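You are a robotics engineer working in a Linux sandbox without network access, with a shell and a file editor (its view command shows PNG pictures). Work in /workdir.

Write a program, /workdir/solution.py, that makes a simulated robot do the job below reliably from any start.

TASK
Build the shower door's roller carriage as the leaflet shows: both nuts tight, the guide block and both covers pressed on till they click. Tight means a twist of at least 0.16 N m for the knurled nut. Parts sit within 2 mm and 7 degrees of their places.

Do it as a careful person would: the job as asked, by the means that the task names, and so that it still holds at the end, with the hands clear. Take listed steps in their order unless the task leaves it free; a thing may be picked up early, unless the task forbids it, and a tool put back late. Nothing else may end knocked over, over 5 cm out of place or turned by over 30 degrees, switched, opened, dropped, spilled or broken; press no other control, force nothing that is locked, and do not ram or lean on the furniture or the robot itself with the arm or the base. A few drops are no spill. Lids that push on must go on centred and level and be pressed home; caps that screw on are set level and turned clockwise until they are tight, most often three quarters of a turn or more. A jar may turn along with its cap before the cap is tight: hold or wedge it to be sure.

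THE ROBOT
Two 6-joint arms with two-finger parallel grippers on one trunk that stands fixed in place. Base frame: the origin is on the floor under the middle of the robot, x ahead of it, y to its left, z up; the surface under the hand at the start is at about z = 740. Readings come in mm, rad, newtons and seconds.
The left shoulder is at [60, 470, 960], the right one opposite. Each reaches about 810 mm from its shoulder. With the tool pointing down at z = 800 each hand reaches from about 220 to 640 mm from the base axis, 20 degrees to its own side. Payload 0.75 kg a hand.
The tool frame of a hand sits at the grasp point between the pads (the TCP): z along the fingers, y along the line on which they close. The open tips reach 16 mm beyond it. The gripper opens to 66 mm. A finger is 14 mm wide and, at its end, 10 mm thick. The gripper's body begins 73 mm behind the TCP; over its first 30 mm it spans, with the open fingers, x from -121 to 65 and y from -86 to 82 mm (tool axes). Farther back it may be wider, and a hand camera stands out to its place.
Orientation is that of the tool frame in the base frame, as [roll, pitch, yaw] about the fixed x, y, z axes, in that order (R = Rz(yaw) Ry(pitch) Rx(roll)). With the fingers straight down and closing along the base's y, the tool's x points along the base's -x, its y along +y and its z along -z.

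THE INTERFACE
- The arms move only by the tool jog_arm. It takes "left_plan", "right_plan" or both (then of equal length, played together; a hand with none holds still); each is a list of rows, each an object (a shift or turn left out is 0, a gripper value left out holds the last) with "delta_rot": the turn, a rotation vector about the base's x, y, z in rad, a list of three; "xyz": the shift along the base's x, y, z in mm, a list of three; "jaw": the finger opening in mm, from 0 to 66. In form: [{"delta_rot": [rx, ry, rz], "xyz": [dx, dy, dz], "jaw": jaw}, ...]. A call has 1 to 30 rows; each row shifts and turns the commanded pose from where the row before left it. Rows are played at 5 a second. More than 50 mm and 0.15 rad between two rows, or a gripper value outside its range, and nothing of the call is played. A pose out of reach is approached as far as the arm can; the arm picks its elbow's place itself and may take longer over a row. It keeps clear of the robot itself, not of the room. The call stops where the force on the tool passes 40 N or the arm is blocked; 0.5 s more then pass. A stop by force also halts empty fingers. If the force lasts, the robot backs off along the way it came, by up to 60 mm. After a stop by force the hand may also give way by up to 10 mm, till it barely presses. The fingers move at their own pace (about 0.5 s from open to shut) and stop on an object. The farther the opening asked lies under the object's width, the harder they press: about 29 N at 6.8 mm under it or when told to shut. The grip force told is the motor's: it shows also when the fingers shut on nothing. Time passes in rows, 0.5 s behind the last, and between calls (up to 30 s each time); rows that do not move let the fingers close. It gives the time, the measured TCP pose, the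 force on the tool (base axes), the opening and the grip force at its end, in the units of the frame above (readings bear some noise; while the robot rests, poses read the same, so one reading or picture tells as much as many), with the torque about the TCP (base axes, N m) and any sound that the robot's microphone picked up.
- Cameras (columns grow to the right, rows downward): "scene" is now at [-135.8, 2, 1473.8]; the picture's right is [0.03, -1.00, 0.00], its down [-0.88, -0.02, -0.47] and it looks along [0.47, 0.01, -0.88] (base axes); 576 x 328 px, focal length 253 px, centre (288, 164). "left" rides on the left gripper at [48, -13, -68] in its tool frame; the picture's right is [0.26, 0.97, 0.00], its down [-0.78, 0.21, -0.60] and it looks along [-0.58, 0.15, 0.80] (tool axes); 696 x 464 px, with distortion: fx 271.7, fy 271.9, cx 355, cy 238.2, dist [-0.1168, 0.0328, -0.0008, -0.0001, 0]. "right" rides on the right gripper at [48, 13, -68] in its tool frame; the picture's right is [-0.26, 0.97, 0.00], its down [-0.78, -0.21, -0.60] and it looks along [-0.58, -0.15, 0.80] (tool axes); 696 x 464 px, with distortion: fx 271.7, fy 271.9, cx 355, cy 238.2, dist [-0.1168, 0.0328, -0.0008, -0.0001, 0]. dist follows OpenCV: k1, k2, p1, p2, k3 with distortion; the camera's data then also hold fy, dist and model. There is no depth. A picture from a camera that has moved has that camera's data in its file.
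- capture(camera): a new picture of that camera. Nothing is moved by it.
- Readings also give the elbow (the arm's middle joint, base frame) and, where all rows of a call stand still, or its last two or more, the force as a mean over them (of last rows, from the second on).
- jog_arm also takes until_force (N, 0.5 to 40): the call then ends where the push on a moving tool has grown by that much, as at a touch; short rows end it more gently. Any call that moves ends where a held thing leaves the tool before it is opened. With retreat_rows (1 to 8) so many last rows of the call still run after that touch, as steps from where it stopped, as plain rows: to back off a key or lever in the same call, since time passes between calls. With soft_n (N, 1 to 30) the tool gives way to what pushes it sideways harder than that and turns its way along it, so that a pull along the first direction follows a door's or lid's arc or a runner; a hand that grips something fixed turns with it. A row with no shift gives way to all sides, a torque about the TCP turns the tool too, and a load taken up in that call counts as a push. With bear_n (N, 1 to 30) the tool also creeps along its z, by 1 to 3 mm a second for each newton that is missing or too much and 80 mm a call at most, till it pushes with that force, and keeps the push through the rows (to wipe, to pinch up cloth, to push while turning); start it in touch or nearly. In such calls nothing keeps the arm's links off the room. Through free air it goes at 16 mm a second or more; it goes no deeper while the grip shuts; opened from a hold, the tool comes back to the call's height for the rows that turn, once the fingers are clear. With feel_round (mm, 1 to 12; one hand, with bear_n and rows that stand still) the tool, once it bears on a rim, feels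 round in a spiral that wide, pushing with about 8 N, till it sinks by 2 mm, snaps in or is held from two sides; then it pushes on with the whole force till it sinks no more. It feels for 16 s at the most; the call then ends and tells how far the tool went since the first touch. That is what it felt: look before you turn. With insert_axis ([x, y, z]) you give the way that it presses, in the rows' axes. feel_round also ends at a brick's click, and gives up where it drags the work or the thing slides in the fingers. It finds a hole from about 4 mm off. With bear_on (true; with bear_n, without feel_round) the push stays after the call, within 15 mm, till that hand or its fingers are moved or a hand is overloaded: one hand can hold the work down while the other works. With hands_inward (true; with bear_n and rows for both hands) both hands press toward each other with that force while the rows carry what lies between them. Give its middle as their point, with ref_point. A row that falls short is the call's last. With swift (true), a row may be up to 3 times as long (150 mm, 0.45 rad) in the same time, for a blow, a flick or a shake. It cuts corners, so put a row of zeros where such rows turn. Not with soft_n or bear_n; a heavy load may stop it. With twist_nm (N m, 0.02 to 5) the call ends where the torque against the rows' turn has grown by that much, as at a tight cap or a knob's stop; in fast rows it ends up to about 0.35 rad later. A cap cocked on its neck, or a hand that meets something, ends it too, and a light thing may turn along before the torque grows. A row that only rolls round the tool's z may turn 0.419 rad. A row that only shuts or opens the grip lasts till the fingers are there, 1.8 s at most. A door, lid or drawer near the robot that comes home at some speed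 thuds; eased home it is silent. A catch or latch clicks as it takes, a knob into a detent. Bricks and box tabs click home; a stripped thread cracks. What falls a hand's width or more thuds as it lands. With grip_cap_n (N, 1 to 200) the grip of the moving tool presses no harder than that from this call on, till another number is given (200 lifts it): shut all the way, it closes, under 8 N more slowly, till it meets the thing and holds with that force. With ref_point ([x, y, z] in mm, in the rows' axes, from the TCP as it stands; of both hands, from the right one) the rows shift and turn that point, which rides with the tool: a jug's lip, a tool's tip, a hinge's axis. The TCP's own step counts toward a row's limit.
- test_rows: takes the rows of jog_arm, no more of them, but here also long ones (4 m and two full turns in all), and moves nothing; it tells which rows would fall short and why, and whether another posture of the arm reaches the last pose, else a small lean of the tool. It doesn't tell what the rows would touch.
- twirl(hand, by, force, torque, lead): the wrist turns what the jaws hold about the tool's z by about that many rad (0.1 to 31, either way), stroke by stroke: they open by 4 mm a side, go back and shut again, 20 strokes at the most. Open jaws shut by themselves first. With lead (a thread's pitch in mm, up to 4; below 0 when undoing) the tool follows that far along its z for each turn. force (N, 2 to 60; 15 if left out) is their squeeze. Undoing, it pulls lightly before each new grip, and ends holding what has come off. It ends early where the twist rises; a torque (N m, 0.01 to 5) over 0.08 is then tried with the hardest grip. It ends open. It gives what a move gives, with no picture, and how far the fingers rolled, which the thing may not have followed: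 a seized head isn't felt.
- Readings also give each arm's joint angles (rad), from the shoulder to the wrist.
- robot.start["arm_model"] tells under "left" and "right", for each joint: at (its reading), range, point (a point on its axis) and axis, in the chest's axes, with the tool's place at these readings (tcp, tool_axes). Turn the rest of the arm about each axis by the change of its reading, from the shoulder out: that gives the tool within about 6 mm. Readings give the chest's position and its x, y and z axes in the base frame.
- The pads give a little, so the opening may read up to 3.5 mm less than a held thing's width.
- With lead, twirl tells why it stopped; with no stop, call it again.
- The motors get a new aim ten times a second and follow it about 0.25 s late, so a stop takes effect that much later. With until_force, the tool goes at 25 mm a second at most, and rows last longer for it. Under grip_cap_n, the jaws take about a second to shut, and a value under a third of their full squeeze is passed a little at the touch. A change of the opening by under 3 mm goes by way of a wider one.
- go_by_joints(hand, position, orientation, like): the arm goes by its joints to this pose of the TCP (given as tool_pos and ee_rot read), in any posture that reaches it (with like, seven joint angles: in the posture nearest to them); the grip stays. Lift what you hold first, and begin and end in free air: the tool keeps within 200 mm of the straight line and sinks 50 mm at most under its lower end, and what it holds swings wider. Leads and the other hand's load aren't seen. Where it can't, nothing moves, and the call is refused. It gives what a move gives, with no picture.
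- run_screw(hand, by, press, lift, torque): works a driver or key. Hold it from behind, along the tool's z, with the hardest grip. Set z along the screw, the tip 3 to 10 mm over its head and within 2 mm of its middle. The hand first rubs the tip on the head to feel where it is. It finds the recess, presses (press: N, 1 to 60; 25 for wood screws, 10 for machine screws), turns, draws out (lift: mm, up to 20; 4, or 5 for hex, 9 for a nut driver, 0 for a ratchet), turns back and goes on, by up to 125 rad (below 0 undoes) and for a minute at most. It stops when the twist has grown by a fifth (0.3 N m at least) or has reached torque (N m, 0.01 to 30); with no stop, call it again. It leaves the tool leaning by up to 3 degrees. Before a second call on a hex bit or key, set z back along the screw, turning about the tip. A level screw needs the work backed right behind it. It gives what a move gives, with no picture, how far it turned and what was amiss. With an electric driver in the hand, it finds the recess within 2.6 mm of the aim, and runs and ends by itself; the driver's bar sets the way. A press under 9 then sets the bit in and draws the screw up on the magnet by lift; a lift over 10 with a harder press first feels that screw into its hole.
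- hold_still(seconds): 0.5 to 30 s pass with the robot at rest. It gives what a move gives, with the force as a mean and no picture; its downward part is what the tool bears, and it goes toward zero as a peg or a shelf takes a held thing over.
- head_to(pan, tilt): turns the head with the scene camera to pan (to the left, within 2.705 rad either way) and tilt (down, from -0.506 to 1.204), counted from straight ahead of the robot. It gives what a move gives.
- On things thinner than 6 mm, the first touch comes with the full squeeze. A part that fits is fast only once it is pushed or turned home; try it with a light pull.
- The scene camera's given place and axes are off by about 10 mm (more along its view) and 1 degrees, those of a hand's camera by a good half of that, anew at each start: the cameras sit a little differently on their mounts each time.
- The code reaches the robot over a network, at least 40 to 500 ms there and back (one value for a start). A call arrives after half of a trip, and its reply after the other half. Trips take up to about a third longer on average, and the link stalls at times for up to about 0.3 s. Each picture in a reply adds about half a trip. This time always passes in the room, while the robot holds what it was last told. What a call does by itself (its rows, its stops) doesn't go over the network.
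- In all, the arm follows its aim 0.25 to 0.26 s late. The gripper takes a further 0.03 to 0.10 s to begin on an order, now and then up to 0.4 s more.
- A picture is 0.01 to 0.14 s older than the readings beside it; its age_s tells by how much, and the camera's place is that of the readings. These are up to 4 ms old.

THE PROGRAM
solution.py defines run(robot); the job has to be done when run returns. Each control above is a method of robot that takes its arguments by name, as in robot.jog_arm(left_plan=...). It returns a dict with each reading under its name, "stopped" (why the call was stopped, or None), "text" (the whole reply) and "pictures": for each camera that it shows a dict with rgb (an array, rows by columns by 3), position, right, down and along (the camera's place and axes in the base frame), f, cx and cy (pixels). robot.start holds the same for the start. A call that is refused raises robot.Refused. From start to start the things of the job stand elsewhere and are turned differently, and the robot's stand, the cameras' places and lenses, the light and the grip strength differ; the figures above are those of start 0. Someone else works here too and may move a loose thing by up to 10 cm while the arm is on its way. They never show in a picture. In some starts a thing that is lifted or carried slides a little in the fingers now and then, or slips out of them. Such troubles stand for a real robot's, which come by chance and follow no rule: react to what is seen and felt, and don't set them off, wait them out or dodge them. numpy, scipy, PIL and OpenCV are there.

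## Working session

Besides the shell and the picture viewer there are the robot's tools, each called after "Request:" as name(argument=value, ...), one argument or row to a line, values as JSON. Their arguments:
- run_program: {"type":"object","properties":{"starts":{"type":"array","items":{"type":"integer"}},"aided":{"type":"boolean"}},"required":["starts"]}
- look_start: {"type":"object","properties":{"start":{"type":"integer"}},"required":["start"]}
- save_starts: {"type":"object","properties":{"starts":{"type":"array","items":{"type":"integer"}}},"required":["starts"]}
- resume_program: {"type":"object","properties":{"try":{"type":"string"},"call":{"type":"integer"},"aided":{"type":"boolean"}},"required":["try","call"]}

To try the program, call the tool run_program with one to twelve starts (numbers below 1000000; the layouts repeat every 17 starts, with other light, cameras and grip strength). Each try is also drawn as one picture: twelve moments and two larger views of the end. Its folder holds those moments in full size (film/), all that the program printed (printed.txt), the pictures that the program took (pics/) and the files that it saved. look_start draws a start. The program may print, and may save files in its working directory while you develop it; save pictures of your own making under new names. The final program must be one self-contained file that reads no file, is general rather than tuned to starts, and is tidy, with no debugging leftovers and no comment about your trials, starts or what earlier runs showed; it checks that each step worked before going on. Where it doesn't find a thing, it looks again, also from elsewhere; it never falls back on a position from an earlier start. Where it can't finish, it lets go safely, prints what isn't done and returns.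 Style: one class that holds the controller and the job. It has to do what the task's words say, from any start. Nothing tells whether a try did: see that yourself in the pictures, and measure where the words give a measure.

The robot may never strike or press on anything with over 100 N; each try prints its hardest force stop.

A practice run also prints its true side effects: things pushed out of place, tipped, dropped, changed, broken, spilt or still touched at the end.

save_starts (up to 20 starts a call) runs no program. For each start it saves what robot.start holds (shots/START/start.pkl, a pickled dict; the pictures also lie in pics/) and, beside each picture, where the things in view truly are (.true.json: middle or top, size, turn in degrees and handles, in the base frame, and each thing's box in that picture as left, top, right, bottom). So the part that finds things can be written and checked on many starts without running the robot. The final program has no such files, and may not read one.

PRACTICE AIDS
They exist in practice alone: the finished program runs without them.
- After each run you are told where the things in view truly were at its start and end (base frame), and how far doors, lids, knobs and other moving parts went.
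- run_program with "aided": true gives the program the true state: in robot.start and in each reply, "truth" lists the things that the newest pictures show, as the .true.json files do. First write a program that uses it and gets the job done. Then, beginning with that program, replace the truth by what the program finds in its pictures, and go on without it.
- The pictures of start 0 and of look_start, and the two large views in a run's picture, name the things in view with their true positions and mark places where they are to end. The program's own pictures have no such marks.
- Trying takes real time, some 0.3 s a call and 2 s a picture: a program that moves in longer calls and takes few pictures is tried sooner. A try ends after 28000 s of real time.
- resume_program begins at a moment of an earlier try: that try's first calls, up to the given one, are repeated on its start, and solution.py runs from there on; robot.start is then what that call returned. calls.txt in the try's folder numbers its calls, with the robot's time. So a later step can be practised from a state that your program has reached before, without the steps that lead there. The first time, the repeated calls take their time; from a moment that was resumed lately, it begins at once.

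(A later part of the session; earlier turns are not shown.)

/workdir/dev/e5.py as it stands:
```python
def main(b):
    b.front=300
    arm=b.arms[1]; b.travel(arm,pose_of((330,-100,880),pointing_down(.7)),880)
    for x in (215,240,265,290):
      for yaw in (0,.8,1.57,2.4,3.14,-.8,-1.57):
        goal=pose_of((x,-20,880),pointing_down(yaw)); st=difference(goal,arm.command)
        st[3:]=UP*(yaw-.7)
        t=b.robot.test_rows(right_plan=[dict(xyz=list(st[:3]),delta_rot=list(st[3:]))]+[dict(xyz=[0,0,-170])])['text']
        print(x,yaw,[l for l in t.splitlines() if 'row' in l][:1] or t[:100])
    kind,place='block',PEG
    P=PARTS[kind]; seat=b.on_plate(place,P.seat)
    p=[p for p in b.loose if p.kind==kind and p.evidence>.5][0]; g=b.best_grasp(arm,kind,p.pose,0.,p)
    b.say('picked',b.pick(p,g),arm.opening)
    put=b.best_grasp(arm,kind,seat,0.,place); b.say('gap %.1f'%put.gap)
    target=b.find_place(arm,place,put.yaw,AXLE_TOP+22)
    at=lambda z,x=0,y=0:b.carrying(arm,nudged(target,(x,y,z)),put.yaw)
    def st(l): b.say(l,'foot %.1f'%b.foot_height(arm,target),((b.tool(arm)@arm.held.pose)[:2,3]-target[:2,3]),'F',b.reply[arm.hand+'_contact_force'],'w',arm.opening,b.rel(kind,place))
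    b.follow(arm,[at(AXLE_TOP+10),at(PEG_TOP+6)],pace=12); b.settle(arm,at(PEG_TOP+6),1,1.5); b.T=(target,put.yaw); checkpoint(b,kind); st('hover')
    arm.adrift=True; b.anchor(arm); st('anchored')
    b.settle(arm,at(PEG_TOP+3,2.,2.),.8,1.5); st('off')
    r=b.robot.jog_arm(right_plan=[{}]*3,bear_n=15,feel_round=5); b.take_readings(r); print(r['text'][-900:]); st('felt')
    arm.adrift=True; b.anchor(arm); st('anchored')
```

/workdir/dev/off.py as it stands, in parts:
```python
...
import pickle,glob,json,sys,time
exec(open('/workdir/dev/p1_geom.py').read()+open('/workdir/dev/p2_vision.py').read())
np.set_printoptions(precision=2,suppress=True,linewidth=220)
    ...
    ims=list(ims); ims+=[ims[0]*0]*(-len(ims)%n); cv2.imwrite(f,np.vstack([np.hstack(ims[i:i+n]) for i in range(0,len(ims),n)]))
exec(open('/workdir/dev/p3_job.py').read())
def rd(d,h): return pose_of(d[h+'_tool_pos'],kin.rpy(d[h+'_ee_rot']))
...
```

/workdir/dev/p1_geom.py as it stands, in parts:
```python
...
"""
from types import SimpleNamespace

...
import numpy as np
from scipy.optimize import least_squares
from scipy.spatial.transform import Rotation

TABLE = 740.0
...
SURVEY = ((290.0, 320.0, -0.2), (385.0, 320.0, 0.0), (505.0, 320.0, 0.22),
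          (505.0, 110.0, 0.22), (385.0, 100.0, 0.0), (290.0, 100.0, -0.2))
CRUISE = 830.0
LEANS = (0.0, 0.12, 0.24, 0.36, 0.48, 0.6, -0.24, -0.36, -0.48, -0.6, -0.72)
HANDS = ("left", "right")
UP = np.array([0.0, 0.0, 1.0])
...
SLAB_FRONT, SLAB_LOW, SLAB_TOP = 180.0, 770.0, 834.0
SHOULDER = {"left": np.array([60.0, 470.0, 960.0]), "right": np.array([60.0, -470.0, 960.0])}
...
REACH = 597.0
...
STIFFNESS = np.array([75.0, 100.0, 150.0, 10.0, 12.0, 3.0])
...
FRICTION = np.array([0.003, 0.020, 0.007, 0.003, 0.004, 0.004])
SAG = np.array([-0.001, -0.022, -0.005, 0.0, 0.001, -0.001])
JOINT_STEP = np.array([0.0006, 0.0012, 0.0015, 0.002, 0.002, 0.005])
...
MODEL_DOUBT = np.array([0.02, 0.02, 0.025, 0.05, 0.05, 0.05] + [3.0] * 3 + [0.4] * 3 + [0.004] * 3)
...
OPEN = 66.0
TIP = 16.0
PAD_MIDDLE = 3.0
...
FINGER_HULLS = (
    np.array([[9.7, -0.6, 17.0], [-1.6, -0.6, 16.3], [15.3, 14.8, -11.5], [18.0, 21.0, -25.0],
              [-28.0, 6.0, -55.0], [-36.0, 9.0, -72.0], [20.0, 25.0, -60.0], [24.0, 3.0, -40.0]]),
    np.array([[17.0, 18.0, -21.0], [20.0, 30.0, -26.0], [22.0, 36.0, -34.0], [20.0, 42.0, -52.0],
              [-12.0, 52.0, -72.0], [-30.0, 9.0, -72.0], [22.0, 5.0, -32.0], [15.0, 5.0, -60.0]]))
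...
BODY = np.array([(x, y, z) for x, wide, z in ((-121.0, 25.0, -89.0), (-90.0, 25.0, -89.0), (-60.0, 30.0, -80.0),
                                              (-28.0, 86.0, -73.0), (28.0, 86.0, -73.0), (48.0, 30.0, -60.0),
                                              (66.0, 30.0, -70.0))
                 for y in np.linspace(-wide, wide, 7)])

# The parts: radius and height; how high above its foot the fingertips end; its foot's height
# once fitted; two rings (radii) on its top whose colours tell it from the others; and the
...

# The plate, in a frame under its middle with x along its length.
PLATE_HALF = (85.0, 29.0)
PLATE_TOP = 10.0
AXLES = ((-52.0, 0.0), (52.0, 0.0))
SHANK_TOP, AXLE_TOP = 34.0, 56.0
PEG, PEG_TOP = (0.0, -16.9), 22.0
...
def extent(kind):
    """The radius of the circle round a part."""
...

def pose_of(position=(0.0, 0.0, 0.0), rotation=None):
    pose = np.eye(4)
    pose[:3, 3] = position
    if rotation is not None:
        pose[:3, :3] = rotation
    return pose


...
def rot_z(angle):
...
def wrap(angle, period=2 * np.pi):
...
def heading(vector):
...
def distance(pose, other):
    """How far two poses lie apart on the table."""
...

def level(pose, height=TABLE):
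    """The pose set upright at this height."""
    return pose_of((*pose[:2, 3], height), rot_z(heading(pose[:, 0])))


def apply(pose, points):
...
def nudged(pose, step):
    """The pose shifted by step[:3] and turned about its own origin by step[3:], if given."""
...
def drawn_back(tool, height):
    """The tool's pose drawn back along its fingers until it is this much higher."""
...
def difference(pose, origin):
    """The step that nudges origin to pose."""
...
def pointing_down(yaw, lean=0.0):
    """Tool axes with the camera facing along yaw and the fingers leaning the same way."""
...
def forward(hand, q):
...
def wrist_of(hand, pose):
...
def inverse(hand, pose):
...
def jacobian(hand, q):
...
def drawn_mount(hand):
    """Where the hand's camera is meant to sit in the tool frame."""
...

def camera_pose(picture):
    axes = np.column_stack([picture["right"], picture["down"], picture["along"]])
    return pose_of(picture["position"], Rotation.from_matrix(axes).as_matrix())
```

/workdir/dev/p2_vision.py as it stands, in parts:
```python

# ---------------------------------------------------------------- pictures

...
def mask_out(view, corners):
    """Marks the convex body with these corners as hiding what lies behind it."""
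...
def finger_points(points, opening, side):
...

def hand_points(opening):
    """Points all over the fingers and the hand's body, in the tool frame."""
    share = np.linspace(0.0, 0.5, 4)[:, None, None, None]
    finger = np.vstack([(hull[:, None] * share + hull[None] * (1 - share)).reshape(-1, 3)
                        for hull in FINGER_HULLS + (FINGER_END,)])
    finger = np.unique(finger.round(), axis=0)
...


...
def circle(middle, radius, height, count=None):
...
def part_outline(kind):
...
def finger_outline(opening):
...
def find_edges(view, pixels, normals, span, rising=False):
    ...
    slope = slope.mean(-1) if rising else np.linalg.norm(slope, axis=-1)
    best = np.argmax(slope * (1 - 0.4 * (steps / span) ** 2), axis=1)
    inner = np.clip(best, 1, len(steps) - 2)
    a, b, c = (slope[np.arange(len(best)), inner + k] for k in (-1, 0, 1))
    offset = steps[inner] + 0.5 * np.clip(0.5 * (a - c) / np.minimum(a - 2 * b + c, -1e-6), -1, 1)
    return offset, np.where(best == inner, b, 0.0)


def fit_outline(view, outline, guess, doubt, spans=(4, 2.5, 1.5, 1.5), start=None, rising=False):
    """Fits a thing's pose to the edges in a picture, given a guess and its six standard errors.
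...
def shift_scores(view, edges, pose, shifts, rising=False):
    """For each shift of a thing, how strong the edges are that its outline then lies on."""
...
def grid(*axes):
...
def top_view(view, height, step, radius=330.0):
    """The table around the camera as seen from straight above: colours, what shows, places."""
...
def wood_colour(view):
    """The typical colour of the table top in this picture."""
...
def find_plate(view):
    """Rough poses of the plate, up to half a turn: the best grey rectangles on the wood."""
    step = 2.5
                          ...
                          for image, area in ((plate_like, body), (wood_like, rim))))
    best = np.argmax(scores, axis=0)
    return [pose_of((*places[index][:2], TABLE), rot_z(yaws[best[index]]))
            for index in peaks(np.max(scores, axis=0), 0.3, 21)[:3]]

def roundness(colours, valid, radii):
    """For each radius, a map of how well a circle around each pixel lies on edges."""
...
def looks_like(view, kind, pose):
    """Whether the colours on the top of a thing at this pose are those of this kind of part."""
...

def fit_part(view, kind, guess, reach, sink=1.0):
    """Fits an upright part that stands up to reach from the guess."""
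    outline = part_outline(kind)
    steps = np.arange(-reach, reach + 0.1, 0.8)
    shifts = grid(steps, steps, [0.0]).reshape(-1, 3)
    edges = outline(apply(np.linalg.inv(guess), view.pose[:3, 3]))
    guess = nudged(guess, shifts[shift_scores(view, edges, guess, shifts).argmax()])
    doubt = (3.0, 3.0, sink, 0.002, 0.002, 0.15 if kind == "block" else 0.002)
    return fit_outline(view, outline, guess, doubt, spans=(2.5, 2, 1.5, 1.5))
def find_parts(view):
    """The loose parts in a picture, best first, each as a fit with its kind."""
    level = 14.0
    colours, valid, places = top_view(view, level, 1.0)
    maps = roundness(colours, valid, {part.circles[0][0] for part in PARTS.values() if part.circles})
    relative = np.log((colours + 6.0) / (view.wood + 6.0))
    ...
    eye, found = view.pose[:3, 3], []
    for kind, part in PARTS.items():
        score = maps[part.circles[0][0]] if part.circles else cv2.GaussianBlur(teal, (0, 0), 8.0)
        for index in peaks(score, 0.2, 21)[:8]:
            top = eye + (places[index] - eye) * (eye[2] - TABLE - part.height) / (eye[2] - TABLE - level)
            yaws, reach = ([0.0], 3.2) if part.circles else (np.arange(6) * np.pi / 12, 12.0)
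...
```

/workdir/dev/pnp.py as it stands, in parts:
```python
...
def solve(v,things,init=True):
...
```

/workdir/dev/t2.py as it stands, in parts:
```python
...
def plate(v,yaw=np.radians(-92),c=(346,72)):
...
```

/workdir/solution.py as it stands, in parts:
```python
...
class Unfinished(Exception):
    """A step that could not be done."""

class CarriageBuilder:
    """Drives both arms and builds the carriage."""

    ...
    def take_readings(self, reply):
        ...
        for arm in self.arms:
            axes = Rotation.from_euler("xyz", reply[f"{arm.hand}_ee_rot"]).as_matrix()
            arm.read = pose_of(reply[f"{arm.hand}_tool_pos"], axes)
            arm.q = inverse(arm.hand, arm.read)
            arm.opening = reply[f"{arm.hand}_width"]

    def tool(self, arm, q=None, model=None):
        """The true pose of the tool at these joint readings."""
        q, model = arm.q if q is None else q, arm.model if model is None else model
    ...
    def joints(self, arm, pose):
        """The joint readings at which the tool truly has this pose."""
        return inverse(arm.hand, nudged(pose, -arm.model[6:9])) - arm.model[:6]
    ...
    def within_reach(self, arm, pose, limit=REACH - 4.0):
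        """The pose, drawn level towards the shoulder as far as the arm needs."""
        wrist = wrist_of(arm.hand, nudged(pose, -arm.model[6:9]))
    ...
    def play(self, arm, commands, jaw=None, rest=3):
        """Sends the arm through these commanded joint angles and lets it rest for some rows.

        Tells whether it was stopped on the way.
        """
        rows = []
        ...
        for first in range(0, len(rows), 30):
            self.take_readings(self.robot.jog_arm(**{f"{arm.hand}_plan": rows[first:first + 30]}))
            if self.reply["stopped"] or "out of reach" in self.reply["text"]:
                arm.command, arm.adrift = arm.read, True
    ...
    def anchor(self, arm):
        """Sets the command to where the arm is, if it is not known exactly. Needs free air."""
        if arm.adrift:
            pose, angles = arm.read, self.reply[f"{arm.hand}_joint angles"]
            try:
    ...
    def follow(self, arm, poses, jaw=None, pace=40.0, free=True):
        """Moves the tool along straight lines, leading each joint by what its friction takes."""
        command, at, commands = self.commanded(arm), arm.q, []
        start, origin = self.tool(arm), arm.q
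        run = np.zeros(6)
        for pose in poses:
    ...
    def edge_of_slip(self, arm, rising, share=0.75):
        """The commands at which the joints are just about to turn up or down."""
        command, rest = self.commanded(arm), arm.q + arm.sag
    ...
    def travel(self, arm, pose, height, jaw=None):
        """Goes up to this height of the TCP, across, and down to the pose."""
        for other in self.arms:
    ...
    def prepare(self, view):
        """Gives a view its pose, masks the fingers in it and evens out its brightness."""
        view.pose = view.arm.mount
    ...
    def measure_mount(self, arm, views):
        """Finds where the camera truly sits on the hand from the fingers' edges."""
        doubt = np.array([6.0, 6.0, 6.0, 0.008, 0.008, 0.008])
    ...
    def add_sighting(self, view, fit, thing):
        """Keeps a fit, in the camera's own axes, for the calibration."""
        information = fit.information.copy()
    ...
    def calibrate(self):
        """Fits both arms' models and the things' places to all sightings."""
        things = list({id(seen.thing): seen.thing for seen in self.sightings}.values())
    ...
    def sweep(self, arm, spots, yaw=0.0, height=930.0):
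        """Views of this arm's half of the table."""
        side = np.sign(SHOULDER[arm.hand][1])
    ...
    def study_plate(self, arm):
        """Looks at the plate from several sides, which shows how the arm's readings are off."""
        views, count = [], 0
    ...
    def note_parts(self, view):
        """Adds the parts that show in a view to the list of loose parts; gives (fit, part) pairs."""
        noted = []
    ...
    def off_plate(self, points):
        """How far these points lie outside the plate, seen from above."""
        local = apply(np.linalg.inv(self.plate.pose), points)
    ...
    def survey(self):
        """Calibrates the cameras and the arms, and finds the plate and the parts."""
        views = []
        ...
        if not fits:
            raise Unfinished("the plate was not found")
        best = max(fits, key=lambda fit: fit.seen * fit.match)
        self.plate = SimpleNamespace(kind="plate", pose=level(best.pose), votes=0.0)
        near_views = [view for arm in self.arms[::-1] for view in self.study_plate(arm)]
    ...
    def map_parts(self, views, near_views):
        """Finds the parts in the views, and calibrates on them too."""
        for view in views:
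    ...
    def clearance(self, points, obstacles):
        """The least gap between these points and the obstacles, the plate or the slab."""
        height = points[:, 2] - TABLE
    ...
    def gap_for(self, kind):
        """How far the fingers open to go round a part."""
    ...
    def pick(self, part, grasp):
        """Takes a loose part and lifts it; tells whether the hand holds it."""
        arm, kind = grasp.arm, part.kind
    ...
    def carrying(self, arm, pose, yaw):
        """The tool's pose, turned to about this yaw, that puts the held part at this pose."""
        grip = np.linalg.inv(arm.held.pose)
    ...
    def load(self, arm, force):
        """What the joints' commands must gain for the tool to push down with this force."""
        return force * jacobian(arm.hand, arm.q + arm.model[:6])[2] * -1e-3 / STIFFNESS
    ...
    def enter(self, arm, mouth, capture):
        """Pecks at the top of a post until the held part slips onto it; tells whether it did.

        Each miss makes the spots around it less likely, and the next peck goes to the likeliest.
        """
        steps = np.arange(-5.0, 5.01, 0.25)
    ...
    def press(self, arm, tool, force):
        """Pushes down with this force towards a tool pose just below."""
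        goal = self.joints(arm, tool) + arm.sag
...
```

```bash
cd /workdir/dev; cp p1_geom.py p1_old.txt; cp p3_job.py p3_old.txt; python3 - <<'EOF'
import re
s=open('p1_geom.py').read()
a=s.index('# The parts: radius and height'); b=s.index('# The plate, in a frame under')
s=s[:a]+'''# The parts: radius and height; how many flat sides they have; how high above their foot the
# fingertips end; the foot's height where it meets its post and where it is home; two rings
# (radii) on the top whose colours tell it from the others; and the circles (radius, height)
# and walls (radius, from, to) that show as edges.
PARTS = {
    "plate": SimpleNamespace(radius=29.0, height=10.0, sides=2, tips=2.5),
    "block": SimpleNamespace(
        radius=11.0, height=26.0, sides=4, tips=12.0, mouth=22.0, seat=10.0,
        band=(1.0, 8.0), core=(0.0, 3.0), circles=[], walls=[]),
    "ring": SimpleNamespace(
        radius=9.6, height=10.0, sides=0, tips=2.2, mouth=56.0, seat=10.0,
        band=(6.7, 8.6), core=(0.0, 4.0),
        circles=[(9.7, 10.0), (5.5, 10.0), (9.7, 0.0)], walls=[(9.7, 0.0, 10.0)]),
    "bearing": SimpleNamespace(
        radius=14.5, height=14.0, sides=0, tips=3.5, mouth=56.0, seat=20.0,
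        band=(10.2, 11.2), core=(6.8, 8.0),
        circles=[(14.35, 14.0), (12.25, 14.0), (9.05, 14.0), (5.67, 14.0)], walls=[(14.5, 0.0, 14.0)]),
    "wheel": SimpleNamespace(
        radius=27.8, height=18.0, sides=0, tips=1.8, mouth=34.0, seat=18.0,
        band=(14.0, 25.0), core=(0.0, 10.0), circles=[(27.8, 18.0), (12.0, 18.0)], walls=[]),
    "nut": SimpleNamespace(
        radius=13.5, height=14.0, sides=0, tips=4.5, mouth=56.0, seat=34.0,
        band=(6.0, 12.0), core=(0.0, 2.5), circles=[(13.5, 14.0), (4.03, 14.0)], walls=[(13.5, 4.0, 14.0)]),
    "cover": SimpleNamespace(
        radius=17.5, height=21.0, sides=0, tips=9.0, mouth=48.0, seat=38.5,
        band=(2.0, 14.0), core=(0.0, 3.0), circles=[(16.35, 20.0)], walls=[(17.5, 0.0, 19.0)]),
}
STEPS = ("block", "ring", "bearing", "wheel", "nut", "cover")
SNAPPING = ("block", "cover")
# What the sightings of a loose part must add up to for it to count as found.
FOUND = 0.35

# The nut: where its thread takes, the pitch, the fingertips' height and the wrist's angles in a
# stroke, and the twist (N m, with the joint's friction) of a nut that is home and of a tight one.
THREAD_TOP, PITCH = 42.0, 1.25
STROKE_TIPS, STROKE = 42.0, (-2.75, 2.25)
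TWIST_HOME, TWIST_TIGHT = 0.13, 0.23

'''+s[b:]
s=s.replace('''def pose_of(position''','''def places_for(kind):
    return (PEG,) if kind == "block" else AXLES


def pose_of(position''')
s=s.replace('''def level(pose, height=TABLE):''','''def raised(pose, height):
    return nudged(pose, height * UP)


def level(pose, height=TABLE):''')
open('p1_geom.py','w').write(s)

s=open('p2_vision.py').read()
s=s.replace('''    maps = roundness(colours, valid, {part.circles[0][0] for part in PARTS.values() if part.circles})''','''    maps = roundness(colours, valid, {PARTS[kind].circles[0][0] for kind in STEPS if PARTS[kind].circles})''')
s=s.replace('''    for kind, part in PARTS.items():
        score''','''    for kind in STEPS:
        part = PARTS[kind]
        score''')
s=s.replace('''    level = 14.0
    colours, valid, places = top_view(view, level, 1.0)''','''    height = 14.0
    colours, valid, places = top_view(view, height, 1.0)''').replace('(eye[2] - TABLE - level)','(eye[2] - TABLE - height)')
s=s.replace('''def fit_part(view, kind, guess, reach, sink=1.0):
    """Fits an upright part that stands up to reach from the guess."""
    outline = part_outline(kind)
    steps = np.arange(-reach, reach + 0.1, 0.8)
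    shifts = grid(steps, steps, [0.0]).reshape(-1, 3)
    edges = outline(apply(np.linalg.inv(guess), view.pose[:3, 3]))
    guess = nudged(guess, shifts[shift_scores(view, edges, guess, shifts).argmax()])
''','''def best_shift(view, outline, guesses, reach):
    """The one of these poses, shifted by up to reach, at which an outline best lies on edges."""
    steps = np.arange(-reach, reach + 0.1, 0.8)
    shifts = grid(steps, steps, [0.0]).reshape(-1, 3)
    edges = outline(apply(np.linalg.inv(guesses[0]), view.pose[:3, 3]))
    scores = np.array([shift_scores(view, edges, guess, shifts) for guess in guesses])
    guess, shift = np.unravel_index(scores.argmax(), scores.shape)
    return nudged(guesses[guess], shifts[shift])


def fit_part(view, kind, guess, reach, sink=1.0):
    """Fits an upright part that stands up to reach from the guess."""
    outline = part_outline(kind)
    guess = best_shift(view, outline, [guess], reach)
''')
open('p2_vision.py','w').write(s)
EOF
cat > p3_job.py <<'EOF'


class Unfinished(Exception):
    """A step that could not be done."""


class CarriageBuilder:
    """Drives both arms and builds the carriage."""

    def __init__(self, robot):
        self.robot = robot
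        self.arms = [SimpleNamespace(hand=hand, mount=drawn_mount(hand), model=np.zeros(15),
                                     sag=SAG.copy(), adrift=True, held=None) for hand in HANDS]
        self.clicked = False
        self.take_readings(robot.start)
        for arm in self.arms:
            arm.command = arm.read
            arm.told_mount = np.linalg.inv(arm.read) @ camera_pose(robot.start["pictures"][arm.hand])
        self.plate = None
        self.front = None
        self.last_seen = None
        self.loose = []
        self.fitted = []
        self.sightings = []

    # ------------------------------------------------------------ the arms' model

    def take_readings(self, reply):
        self.reply = reply
        self.clicked |= any(sound in str(reply.get("heard")) for sound in ("snap", "click"))
        for arm in self.arms:
            axes = Rotation.from_euler("xyz", reply[f"{arm.hand}_ee_rot"]).as_matrix()
            arm.read = pose_of(reply[f"{arm.hand}_tool_pos"], axes)
            arm.q = inverse(arm.hand, arm.read)
            arm.opening = reply[f"{arm.hand}_width"]
            arm.twist = reply[f"{arm.hand}_moment"][2]

    def tool(self, arm, q=None, model=None):
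        """The true pose of the tool at these joint readings."""
        q, model = arm.q if q is None else q, arm.model if model is None else model
        return nudged(forward(arm.hand, q + model[:6]), model[6:9])

    def tip(self, arm):
        """Where the held part's foot is, or else the TCP."""
        return (self.tool(arm) @ arm.held.pose if arm.held else self.tool(arm))[:3, 3]

    def camera(self, arm, q, model=None):
        model = arm.model if model is None else model
        return self.tool(arm, q, model) @ nudged(np.eye(4), model[9:]) @ arm.mount

    def joints(self, arm, pose):
        """The joint readings at which the tool truly has this pose."""
        return inverse(arm.hand, nudged(pose, -arm.model[6:9])) - arm.model[:6]

    def reaches(self, arm, pose):
        q = self.joints(arm, pose)
        stretch = np.linalg.norm(wrist_of(arm.hand, nudged(pose, -arm.model[6:9])))
        return (240.0 < stretch < REACH - 3.0 and q[1] < 1.15 and q[2] > 0.4 and abs(q[3]) < 1.2
                and 0.3 < q[4] < 2.1 and abs(q[5]) < 2.65)

    def within_reach(self, arm, pose):
        """The pose, drawn level towards the shoulder as far as the arm needs."""
        wrist = wrist_of(arm.hand, nudged(pose, -arm.model[6:9]))
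        out = np.hypot(*wrist[:2])
        room = np.clip(out, 200.0, np.sqrt(REACH ** 2 - wrist[2] ** 2))
        return nudged(pose, np.r_[wrist[:2] * (room / out - 1), 0.0])

    def outward(self, arm, pose):
        return heading(pose[:3, 3] - SHOULDER[arm.hand])

    def load(self, arm, force):
        """What the joints' commands must gain for the tool to push down with this force."""
        return force * jacobian(arm.hand, arm.q + arm.model[:6])[2] * -1e-3 / STIFFNESS

    # ------------------------------------------------------------ moving

    def commanded(self, arm):
        return inverse(arm.hand, arm.command)

    def play(self, arm, commands, jaw=None, rest=3, most_turn=0.145):
        """Sends the arm through these commanded joint angles and lets it rest for some rows.

        Tells whether it was stopped on the way.
        """
        rows = []
        for command in commands + commands[-1:] * rest:
            pose = forward(arm.hand, command)
            step = difference(pose, arm.command)
            count = int(max(np.linalg.norm(step[:3]) / 48.0, np.linalg.norm(step[3:]) / most_turn)) + 1
            rows += [{"xyz": list(step[:3] / count), "delta_rot": list(step[3:] / count)}] * count
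            arm.command = pose
        if jaw is not None:
            rows = [dict(row, jaw=float(np.clip(jaw, 0.0, OPEN))) for row in rows]
        for first in range(0, len(rows), 30):
            self.take_readings(self.robot.jog_arm(**{f"{arm.hand}_plan": rows[first:first + 30]}))
            if self.reply["stopped"] or "out of reach" in self.reply["text"]:
                arm.command, arm.adrift = arm.read, True
                self.anchor(arm)
                return True
        return False

    def anchor(self, arm):
        """Sets the command to where the arm is, if it is not known exactly."""
        if arm.adrift:
            pose, angles = arm.read, self.reply[f"{arm.hand}_joint angles"]
            try:
                self.take_readings(self.robot.go_by_joints(
                    hand=arm.hand, position=list(pose[:3, 3]), like=angles,
                    orientation=list(Rotation.from_matrix(pose[:3, :3]).as_euler("xyz"))))
            except self.robot.Refused:
                return
            arm.command, arm.adrift = pose, False

    def follow(self, arm, poses, jaw=None, pace=40.0, free=True):
        """Moves the tool along straight lines, leading each joint by what its friction takes.

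        Tells whether it was stopped on the way.
        """
        command, at, commands = self.commanded(arm), arm.q, []
        start, origin = self.tool(arm), arm.q
        run = np.zeros(6)
        for pose in poses:
            goal = self.joints(arm, pose)
            step = difference(pose, start)
            count = int(max(np.linalg.norm(step[:3]) / pace, np.abs(goal - origin).max() / 0.12,
                            np.linalg.norm(step[3:]) / 0.12)) + 1
            for share in np.arange(1, count + 1) / count:
                axes = self.tool(arm, origin + share * (goal - origin))[:3, :3]
                q = self.joints(arm, pose_of(start[:3, 3] + share * step[:3], axes))
                moving = np.abs(q - at) > JOINT_STEP
                if not commands:
                    commands.append(np.where(moving, self.edge_of_slip(arm, q > at), command))
                run = np.where(moving, np.where(run * (q - at) > 0, run, 0.0) + q - at, run)
                command = np.where(moving, q + arm.sag + np.sign(q - at) * FRICTION, command)
                at = np.where(moving, q, at)
                commands.append(command)
            start, origin = pose, goal
        stopped = self.play(arm, commands, jaw)
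        if free and not stopped:
            arm.sag += 0.5 * np.where(np.abs(run) > 0.015, np.clip(at - arm.q, -0.03, 0.03), 0.0)
        return stopped

    def edge_of_slip(self, arm, rising):
        """The commands at which the joints are just about to turn up or down."""
        command, rest = self.commanded(arm), arm.q + arm.sag
        return np.where(rising, np.maximum(command, rest + 0.75 * FRICTION),
                        np.minimum(command, rest - 0.75 * FRICTION))

    def ease(self, arm, points, force=0.0):
        """Moves the tip through these nearby points by the shoulder and the wrist alone,
        and then pushes down."""
        used = [1, 3, 4]
        slope = jacobian(arm.hand, arm.q + arm.model[:6])
        slope = slope[:3] + np.cross(slope[3:].T, self.tip(arm) - self.tool(arm)[:3, 3]).T
        at, lead, commands = arm.q, np.zeros(6), []
        for point in points:
            q = arm.q.copy()
            q[used] += np.linalg.solve(slope[:, used], point - self.tip(arm))
            moving = np.abs(q - at) > JOINT_STEP
            lead, at = np.where(moving, np.sign(q - at) * FRICTION, lead), np.where(moving, q, at)
            commands.append(at + arm.sag + lead)
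        if force:
            commands += [commands[-1] + self.load(arm, share * force) for share in (0.0, 0.33, 0.67, 1.0)]
        self.play(arm, commands)
        if not force:
            arm.sag += 0.3 * np.clip(at - arm.q, -0.008, 0.008)

    def settle(self, arm, point, sideways, upright):
        """Corrects until the tip is this near to the point, sideways and in height."""
        for _ in range(4):
            off = self.tip(arm) - point
            if np.hypot(*off[:2]) < sideways and abs(off[2]) < upright:
                return
            self.ease(arm, [point + off[2] * UP if abs(off[2]) < upright else point])

    def press(self, arm, tool, force):
        """Pushes down with this force towards a tool pose just below."""
        lead = np.clip(self.load(arm, 1.0) * STIFFNESS / 0.1, -1.0, 1.0) * FRICTION
        start, end = self.commanded(arm), self.joints(arm, tool) + arm.sag + lead + self.load(arm, force)
        count = int(np.abs(end - start).max() / 0.012) + 1
        self.play(arm, [start + (end - start) * share for share in np.arange(1, count + 1) / count])

    def roll(self, arm, angles, pace):
        """Turns the last joint through these angles, counted from where it is commanded."""
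        command = self.commanded(arm)
        self.play(arm, [command + angle * np.eye(6)[5] for angle in angles], rest=2, most_turn=pace)

    def set_jaw(self, arm, opening):
        self.play(arm, [self.commanded(arm)], opening, rest=2)

    def travel(self, arm, pose, height, jaw=None):
        """Goes up to this height of the TCP, across, and down to the pose."""
        for other in self.arms:
            if other is not arm:
                self.park(other)
        self.anchor(arm)
        for _ in range(3):
            here, held = self.tool(arm), arm.held
            if min(here[0, 3], pose[0, 3]) < SLAB_FRONT + 65.0:
                height = max(height, SLAB_TOP + 36.0)
            way = [self.within_reach(arm, raised(end, height - end[2, 3]))
                   for end in (here, pose) if end[2, 3] < height - 3.0]
            stopped = self.follow(arm, way + [self.within_reach(arm, pose)], jaw)
            if not stopped or distance(self.tool(arm), pose) < 25.0 or held and not self.holds(arm):
                return
            height += 25.0

    def park(self, arm):
        rest = pose_of((340.0, np.sign(SHOULDER[arm.hand][1]) * 420.0, 1000.0), pointing_down(0.0))
        for _ in range(3):
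            here = self.tool(arm)
            if distance(here, rest) < 40.0 and here[2, 3] > 960.0:
                return
            self.anchor(arm)
            self.follow(arm, [self.within_reach(arm, raised(here, max(0.0, 880.0 - here[2, 3]))), rest])

    # ------------------------------------------------------------ seeing

    def look(self, arm):
        picture = self.robot.capture(camera=arm.hand)["pictures"][arm.hand]
        view = SimpleNamespace(
            arm=arm, opening=arm.opening, image=np.float32(picture["rgb"]), dist=picture["dist"],
            q=inverse(arm.hand, camera_pose(picture) @ np.linalg.inv(arm.told_mount)),
            focal=np.array([picture["f"], picture["fy"]]), centre=np.array([picture["cx"], picture["cy"]]))
        self.prepare(view)
        if arm.held:
            self.measure_held(view)
        return view

    def prepare(self, view):
        """Gives a view its pose, masks the fingers in it and evens out its brightness."""
        view.pose = view.arm.mount
        view.free = np.pad(np.ones(np.array(view.image.shape[:2]) - 6, np.float32), 3)
        for hull in FINGER_HULLS:
            for side in (-1, 1):
                mask_out(view, finger_points(hull, view.opening, side))
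        view.pose = self.camera(view.arm, view.q)
        wood = wood_colour(view)
        view.image, view.wood = view.image * (150.0 / wood.mean()), wood * (150.0 / wood.mean())
        return view

    def measure_mount(self, arm, views):
        """Finds where the camera truly sits on the hand from the fingers' edges."""
        doubt = np.array([6.0, 6.0, 6.0, 0.008, 0.008, 0.008])
        bare = [SimpleNamespace(**{**vars(view), "pose": arm.mount, "free": np.ones_like(view.free)})
                for view in views]
        steps = np.arange(-18.0, 18.1, 1.5)
        shifts = grid(steps, steps, steps).reshape(-1, 3)
        scores = sum(shift_scores(view, finger_outline(view.opening), np.eye(4), shifts, True)
                     for view in bare)
        start = pose_of(shifts[scores.argmax()])
        information, pull = np.diag(doubt ** -2.0), np.zeros(6)
        for view in bare:
            fit = fit_outline(view, lambda eye: finger_outline(view.opening), np.eye(4), doubt,
                              (6, 4, 2, 2), start, rising=True)
            if fit.match > 0.5:
                information += fit.information
                pull += fit.information @ difference(fit.pose, np.eye(4))
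        arm.mount = np.linalg.inv(nudged(np.eye(4), np.linalg.solve(information, pull))) @ arm.mount

    def measure_held(self, view):
        """Measures how the part sits in the fingers and masks it in the view."""
        held, tool = view.arm.held, self.tool(view.arm, view.q)
        local = SimpleNamespace(**{**vars(view), "pose": np.linalg.inv(tool) @ view.pose})
        outline, guess = part_outline(held.kind), held.pose
        steps = np.arange(-4.0, 4.1, 0.5)
        shifts = grid(steps, [-0.5, 0.0, 0.5], steps).reshape(-1, 3)
        scores = shift_scores(local, outline(apply(np.linalg.inv(guess), local.pose[:3, 3])), guess, shifts)
        start = nudged(guess, shifts[np.argmax(scores * (1 - 0.01 * np.linalg.norm(shifts, axis=1)))])
        fit = fit_outline(local, outline, guess, (2.0, 0.5, 0.1, 0.005, 0.005, 0.02), (4, 3, 2, 2), start)
        if fit.match > 0.4:
            held.pose = fit.pose
        rims = [circle((0, 0), extent(held.kind) + 1.5, z, 12)[:, :3] for z in (-1.0, PARTS[held.kind].height)]
        mask_out(view, apply(tool @ held.pose, np.vstack(rims)))
        return fit

    def view_of(self, arm, target, yaw, lean, away):
        """Goes where the camera sees the target above the fingertips, and looks.

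        The yaw is counted from the way the arm reaches out.
        """
        axes = pointing_down(self.outward(arm, target) + yaw, lean)
        seen = apply(pose_of(rotation=axes) @ arm.mount, away * np.array([0.0, -0.34, 0.94]))
        self.travel(arm, pose_of(target[:3, 3] - seen, axes), 850.0, None if arm.held else OPEN)
        return self.look(arm)

    def sweep(self, arm, spots, yaw=0.0, height=930.0):
        """Views of this arm's half of the table."""
        side = np.sign(SHOULDER[arm.hand][1])
        for i, (x, y, lean) in enumerate(spots):
            pose = pose_of((x, side * y, height), pointing_down(side * yaw, lean))
            self.travel(arm, pose, min(height, 880.0), jaw=(OPEN, 25.0, OPEN)[min(i, 2)])
            yield self.look(arm)

    def nearest_arm(self, pose):
        return min(self.arms, key=lambda arm: distance(pose_of(SHOULDER[arm.hand]), pose))

    def plate_outline(self, rough=False):
        fitted = [(part.kind, part.place, part.foot) for part in self.fitted]
        return plate_outline(fitted, peg=not rough and not fitted)

    def fit_plate(self, view, guess, rough=False):
        """The plate near the guess, or None. Rough allows for a poor model of the arm."""
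        doubt = (10.0, 10.0, 10.0, 0.06, 0.06, 0.1) if rough else (3.0, 3.0, 0.7, 0.003, 0.003, 0.05)
        fit = fit_outline(view, self.plate_outline(rough), guess, doubt, (8, 6, 4, 2.5, 2, 2))
        return fit if fit.seen > (0.3 if rough else 0.12) and fit.match > 0.42 else None

    def spot_plate(self, view):
        """Measures the plate near its known place; gives its pose as seen, or None."""
        known = self.plate.pose
        turned = [known @ pose_of(rotation=rot_z(yaw)) for yaw in np.arange(-4, 5) * 0.025]
        guesses = known, best_shift(view, self.plate_outline(), turned, 9.6)
        fits = [fit for fit in (self.fit_plate(view, guess) for guess in guesses) if fit]
        if not fits:
            return None
        pose = max(fits, key=lambda fit: fit.match).pose
        self.plate.pose = level(pose)
        return pose

    def search_plate(self, view, rough):
        """The plate anywhere in the view, turned the way in which its peg shows best."""
        mark = part_outline("block") if self.fitted else peg_outline
        spot = pose_of((*PEG, PLATE_TOP)) if self.fitted else np.eye(4)
        for guess in find_plate(view):
            ways = [guess, guess @ pose_of(rotation=rot_z(np.pi))]
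            fits = [fit for fit in (self.fit_plate(view, way, rough) for way in ways) if fit]
            if fits:
                fit = max(fits, key=lambda fit: fit.match)
                ways = [fit.pose, fit.pose @ pose_of(rotation=rot_z(np.pi))]
                matches = [fit_outline(view, mark, way @ spot, [0.3] * 3 + [0.001] * 3, (1.5,)).match
                           for way in ways]
                fit.pose, fit.sure = ways[np.argmax(matches)], abs(matches[0] - matches[1])
                return fit
        return None

    def recover_plate(self, arm):
        """Looks round for the plate when it is not where it was."""
        for yaw, away in ((0.0, 240.0), (0.9, 240.0), (-0.9, 240.0), (0.4, 300.0), (-0.4, 300.0), (1.7, 200.0)):
            view = self.view_of(arm, self.plate.pose, yaw, 0.0, away)
            fit = self.search_plate(view, rough=False)
            if fit and fit.seen > 0.5 and fit.sure > 0.15:
                self.plate.pose = level(fit.pose)
                return
            if self.spot_plate(view) is not None:
                return
        raise Unfinished("the plate was not found again")

    def spot_part(self, view, part, reach):
        """Measures a part near its known place; tells whether it is there."""
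        if part.kind == "plate":
            found = self.spot_plate(view) is not None
            part.pose = self.on_plate(part.place, 0.0)
            return found
        fit = fit_part(view, part.kind, part.pose, reach, sink=0.03)
        if fit.seen < 0.45 or fit.match < 0.4 or not (part.place or looks_like(view, part.kind, fit.pose)):
            return False
        part.pose = level(fit.pose, part.pose[2, 3])
        return True

    def note_parts(self, view):
        """Adds the parts that show in a view to the list of loose parts; gives (fit, part) pairs."""
        noted = []
        for fit in find_parts(view):
            if self.off_plate(fit.pose[:3, 3]) < 12.0:
                continue
            part = next((part for part in self.loose
                         if part.kind == fit.kind and distance(part.pose, fit.pose) < 25.0), None)
            if part is None:
                part = SimpleNamespace(kind=fit.kind, place=None, evidence=0.0)
                self.loose.append(part)
            if part.evidence == 0.0:
                part.pose = level(fit.pose)
            away = np.linalg.norm(fit.pose[:3, 3] - view.pose[:3, 3])
            part.evidence += (fit.match - 0.4) * min(1.25, 250.0 / away)
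            noted.append((fit, part))
        return noted

    def found(self, kind):
        """The loose parts of a kind, the surest first."""
        parts = [part for part in self.loose if part.kind == kind and part.evidence > FOUND]
        return sorted(parts, key=lambda part: -part.evidence)

    def search_views(self):
        """Views around where a part was last seen, and then of the whole table from several sides."""
        if self.last_seen is not None:
            near, self.last_seen = self.last_seen, None
            for yaw, away in ((0.0, 230.0), (1.0, 230.0), (-1.0, 230.0), (2.0, 200.0), (-2.0, 200.0)):
                yield self.view_of(self.nearest_arm(near), near, yaw, 0.0, away)
        for yaw, height in ((-0.7, 900.0), (0.6, 900.0), (-1.5, 880.0)):
            for arm in self.arms:
                yield from self.sweep(arm, SURVEY, yaw, height)

    def search_parts(self, kind, count):
        """Looks round until so many loose parts of this kind are known."""
        views = self.search_views()
        while len(self.found(kind)) < count:
            view = next(views, None)
            if view is None:
                raise Unfinished(f"a {kind} was not found")
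            self.note_parts(view)

    # ------------------------------------------------------------ calibration and survey

    def add_sighting(self, view, fit, thing):
        """Keeps a fit, in the camera's own axes, for the calibration."""
        information = fit.information.copy()
        if thing.kind != "plate":
            information[3:], information[:, 3:] = 0.0, 0.0
        ray = fit.pose[:3, 3] - view.pose[:3, 3]
        floor = np.diag([0.7, 0.7, 0.7, 0.018, 0.018, 0.004] if thing.kind == "plate" else [0.3] * 6) ** 2
        floor[:3, :3] += np.outer(ray, ray) * (0.003 if thing.kind == "plate" else 0.02) ** 2
        information = information @ np.linalg.inv(np.eye(6) + floor @ information)
        axes = np.kron(np.eye(2), view.pose[:3, :3])
        self.sightings.append(SimpleNamespace(
            arm=view.arm, q=view.q, thing=thing, pose=np.linalg.inv(view.pose) @ fit.pose,
            information=axes.T @ information @ axes))

    def calibrate(self):
        """Fits both arms' models and the things' places to all sightings."""
        things = list({id(seen.thing): seen.thing for seen in self.sightings}.values())
        column = {id(arm): 15 * i for i, arm in enumerate(self.arms)}
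        column.update({id(thing): 30 + 3 * i for i, thing in enumerate(things)})
        prior = np.r_[MODEL_DOUBT, MODEL_DOUBT, np.tile((100.0, 100.0, 1.0), len(things))] ** -2.0
        for scale in (40.0, 15.0, 6.0, 3.0, 3.0, 3.0):
            normal = np.diag(prior)
            pull = -prior * np.r_[self.arms[0].model, self.arms[1].model, np.zeros(3 * len(things))]
            for seen in self.sightings:
                arm, first = seen.arm, column[id(seen.thing)]
                camera = self.camera(arm, seen.q)
                pose = camera @ seen.pose
                slope = np.zeros((6, len(prior)))
                for i, step in enumerate(1e-3 * np.diag(MODEL_DOUBT)):
                    moved = self.camera(arm, seen.q, arm.model + step) @ seen.pose
                    slope[:, column[id(arm)] + i] = difference(moved, pose) / step[i]
                slope[(0, 1, 5), (first, first + 1, first + 2)] = -1.0
                miss = difference(seen.thing.pose, pose)
                miss[5] = wrap(miss[5], np.pi)
                axes = np.kron(np.eye(2), camera[:3, :3])
                weight = axes @ seen.information @ axes.T
                seen.miss = np.sqrt(abs(miss @ weight @ miss))
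                weight /= 1 + (seen.miss / scale) ** 2
                normal += slope.T @ weight @ slope
                pull += slope.T @ weight @ miss
            step = np.linalg.solve(normal, pull)
            for arm in self.arms:
                arm.model = arm.model + step[column[id(arm)]:][:15]
            for thing in things:
                x, y, yaw = step[column[id(thing)]:][:3]
                thing.pose = nudged(thing.pose, (x, y, 0.0, 0.0, 0.0, yaw))

    def study_plate(self, arm):
        """Looks at the plate from several sides, which shows how the arm's readings are off."""
        views, count = [], 0
        for yaw, lean, away in ((-1.7, 0.0, 220.0), (-0.9, 0.0, 190.0), (-0.3, -0.25, 200.0),
                                (0.3, 0.25, 200.0), (0.9, 0.0, 190.0), (1.7, 0.0, 220.0),
                                (0.5, 0.0, 260.0), (-0.5, 0.1, 260.0)):
            views.append(self.view_of(arm, self.plate.pose, yaw, lean, away))
            fit = self.search_plate(views[-1], rough=True)
            if fit and distance(fit.pose, self.plate.pose) < 70.0:
                self.plate.votes += fit.sure * np.sign(fit.pose[:3, 0] @ self.plate.pose[:3, 0])
                self.add_sighting(views[-1], fit, self.plate)
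                self.calibrate()
                count += 1
            if count >= 5 and len(views) >= 6:
                break
        return views

    def survey(self):
        """Calibrates the cameras and the arms, and finds the plate and the parts."""
        views = []
        for arm in self.arms:
            own = list(self.sweep(arm, SURVEY))
            self.measure_mount(arm, own)
            views += [self.prepare(view) for view in own]
        fits = [fit for fit in (self.search_plate(view, rough=True) for view in views) if fit]
        if not fits:
            fits = islice(filter(None, (self.search_plate(view, rough=True) for view in self.search_views())), 1)
        best = max(fits, key=lambda fit: fit.seen * fit.match, default=None)
        if best is None:
            raise Unfinished("the plate was not found")
        self.plate = SimpleNamespace(kind="plate", pose=level(best.pose), votes=0.0)
        near_views = [view for arm in self.arms[::-1] for view in self.study_plate(arm)]
        if self.plate.votes < 0:
            self.plate.pose = self.plate.pose @ pose_of(rotation=rot_z(np.pi))
        self.map_parts(views, near_views)
        nearest = min(part.pose[0, 3] for part in self.loose + [self.plate]
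                      if part is self.plate or part.evidence > 0.5)
        self.front = max(nearest + 10.0, SLAB_FRONT + 90.0)

    def map_parts(self, views, near_views):
        """Finds the parts in the views, and calibrates on them too."""
        for view in views:
            view.pose = self.camera(view.arm, view.q)
            for fit, part in self.note_parts(view):
                self.add_sighting(view, fit, part)
        self.calibrate()
        for reach in (8.0, 3.2):
            self.sightings = [seen for seen in self.sightings if seen.thing is self.plate]
            for view in views + near_views:
                view.pose = self.camera(view.arm, view.q)
                for part in self.loose:
                    if part.evidence > FOUND and distance(part.pose, view.pose) < 260.0:
                        fit = fit_part(view, part.kind, part.pose, reach, sink=3.0)
                        if fit.seen > 0.7 and fit.match > 0.55 and looks_like(view, part.kind, fit.pose):
                            self.add_sighting(view, fit, part)
            self.calibrate()

    # ------------------------------------------------------------ planning

    def on_plate(self, place, height):
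        return self.plate.pose @ pose_of((*place, height))

    def off_plate(self, points, plate=None):
        """How far these points lie outside the plate, seen from above."""
        local = apply(np.linalg.inv(self.plate.pose if plate is None else plate), points)
        return (np.abs(local[..., :2]) - PLATE_HALF).max(-1)

    def open_places(self, kind):
        done = [part.place for part in self.fitted if part.kind == kind and part.home]
        return [place for place in places_for(kind) if place not in done]

    def obstacles(self, ignore):
        """What stands on the table besides this part, as rows of x, y, radius and top height."""
        posts = [(place, 5.0, AXLE_TOP) for place in AXLES] + [(PEG, 6.0, PEG_TOP)]
        posts += [(part.place, extent(part.kind), part.foot + PARTS[part.kind].height) for part in self.fitted]
        rows = [(*self.on_plate(place, 0.0)[:2, 3], radius, top) for place, radius, top in posts
                if place != ignore.place]
        rows += [(*part.pose[:2, 3], extent(part.kind), PARTS[part.kind].height)
                 for part in self.loose if part is not ignore and part.evidence > FOUND]
        return np.array(rows)

    def clearance(self, points, obstacles):
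        """The least gap between these points and the obstacles, the plate or the slab."""
        height = points[:, 2] - TABLE
        beside = np.linalg.norm(points[:, None, :2] - obstacles[:, :2], axis=-1) - obstacles[:, 2]
        return min(np.maximum(beside, height[:, None] - obstacles[:, 3]).min(), off_slab(points),
                   np.maximum(self.off_plate(points), height - PLATE_TOP + 6.0).min())

    def room(self, spots, part):
        """How much room is left around a part that is put at these spots."""
        obstacles = self.obstacles(part)
        beside = np.linalg.norm(spots[:, None, :2] - obstacles[:, :2], axis=-1) - obstacles[:, 2]
        return np.minimum(beside.min(1), self.off_plate(spots)) - extent(part.kind)

    def rate_grasp(self, arm, part, yaw, lean):
        """How well the hand gets at a part in this way; None if the arm does not reach."""
        tool = grasp_pose(part.kind, part.pose, yaw, lean)
        if not self.reaches(arm, tool):
            return None
        points, obstacles = apply(tool, hand_points(gap_for(part.kind))), self.obstacles(part)
        gap = min(self.clearance(points, obstacles), apply(tool, BODY)[:, 2].min() - TABLE - 5.0)
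        score = -0.8 * abs(wrap(yaw - self.outward(arm, part.pose)))
        if part.place and part.kind != "plate":
            if not self.reaches(arm, grasp_pose(part.kind, self.lookout(part.kind, part.place, yaw), yaw, lean)):
                return None
            score += 2.0 * abs(np.sin(yaw - heading(self.plate.pose[:, 0])))
            score += 0.3 * min(0.0, off_slab(points - 25.0 * UP) - 5.0)
        else:
            gap = min(gap, self.clearance(apply(drawn_back(tool, 30.0), hand_points(OPEN)), obstacles))
        score += min(gap, 5.0) + 0.3 * min(gap, 14.0)
        return SimpleNamespace(arm=arm, part=part, yaw=yaw, lean=lean, gap=gap, score=score)

    def best_grasp(self, arm, part, lean=0.0):
        """The best way in which this hand gets at a part, or None."""
        sides = PARTS[part.kind].sides
        yaws = (heading(part.pose[:, 0]) + np.arange(sides) * 2 * np.pi / sides if sides
                else self.outward(arm, part.pose) + np.arange(-10, 11) * np.pi / 12)
        return best(grasp for grasp in (self.rate_grasp(arm, part, yaw, lean) for yaw in yaws)
                    if grasp and grasp.gap > 0.5)

    def plan_put_down(self, arm, part, lean, takers):
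        """How this hand sets a part down at a free spot that one of the takers reaches upright."""
        spots = grid(np.arange(self.front, 530.0, 12.0), np.arange(-300.0, 301.0, 12.0), [TABLE]).reshape(-1, 3)
        out = {each.hand: np.linalg.norm(spots[:, :2] - SHOULDER[each.hand][:2], axis=1) for each in self.arms}
        room, spare = self.room(spots, part), REACH - 15.0 - np.min([out[each.hand] for each in takers], axis=0)
        usable = (room > 15.0) & (spare > 0.0) & (out[arm.hand] < REACH - 12.0 + 185.0 * abs(np.sin(lean)))
        merit = (0.2 * np.minimum(room, 45.0) + 0.05 * np.minimum(spare, 30.0)
                 - 0.008 * np.linalg.norm(spots - part.pose[:3, 3], axis=1))
        puts = []
        for index in sorted(np.flatnonzero(usable), key=lambda i: -merit[i])[:3]:
            yaw = self.outward(arm, pose_of(spots[index])) + (2.5 if lean < 0 else 0.0)
            there = SimpleNamespace(kind=part.kind, place=None, pose=pose_of(spots[index], rot_z(yaw)))
            puts.append(self.best_grasp(arm, there, lean))
            if puts[-1]:
                puts[-1].score += merit[index]
        return best(puts)

    def plan_relay(self, part, takers):
        """How to bring a part within the upright reach of one of the takers, or None."""
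        plans = []
        for arm in self.arms:
            for lean in LEANS:
                grasp = self.best_grasp(arm, part, lean)
                put = grasp and self.plan_put_down(arm, part, lean, takers)
                if put:
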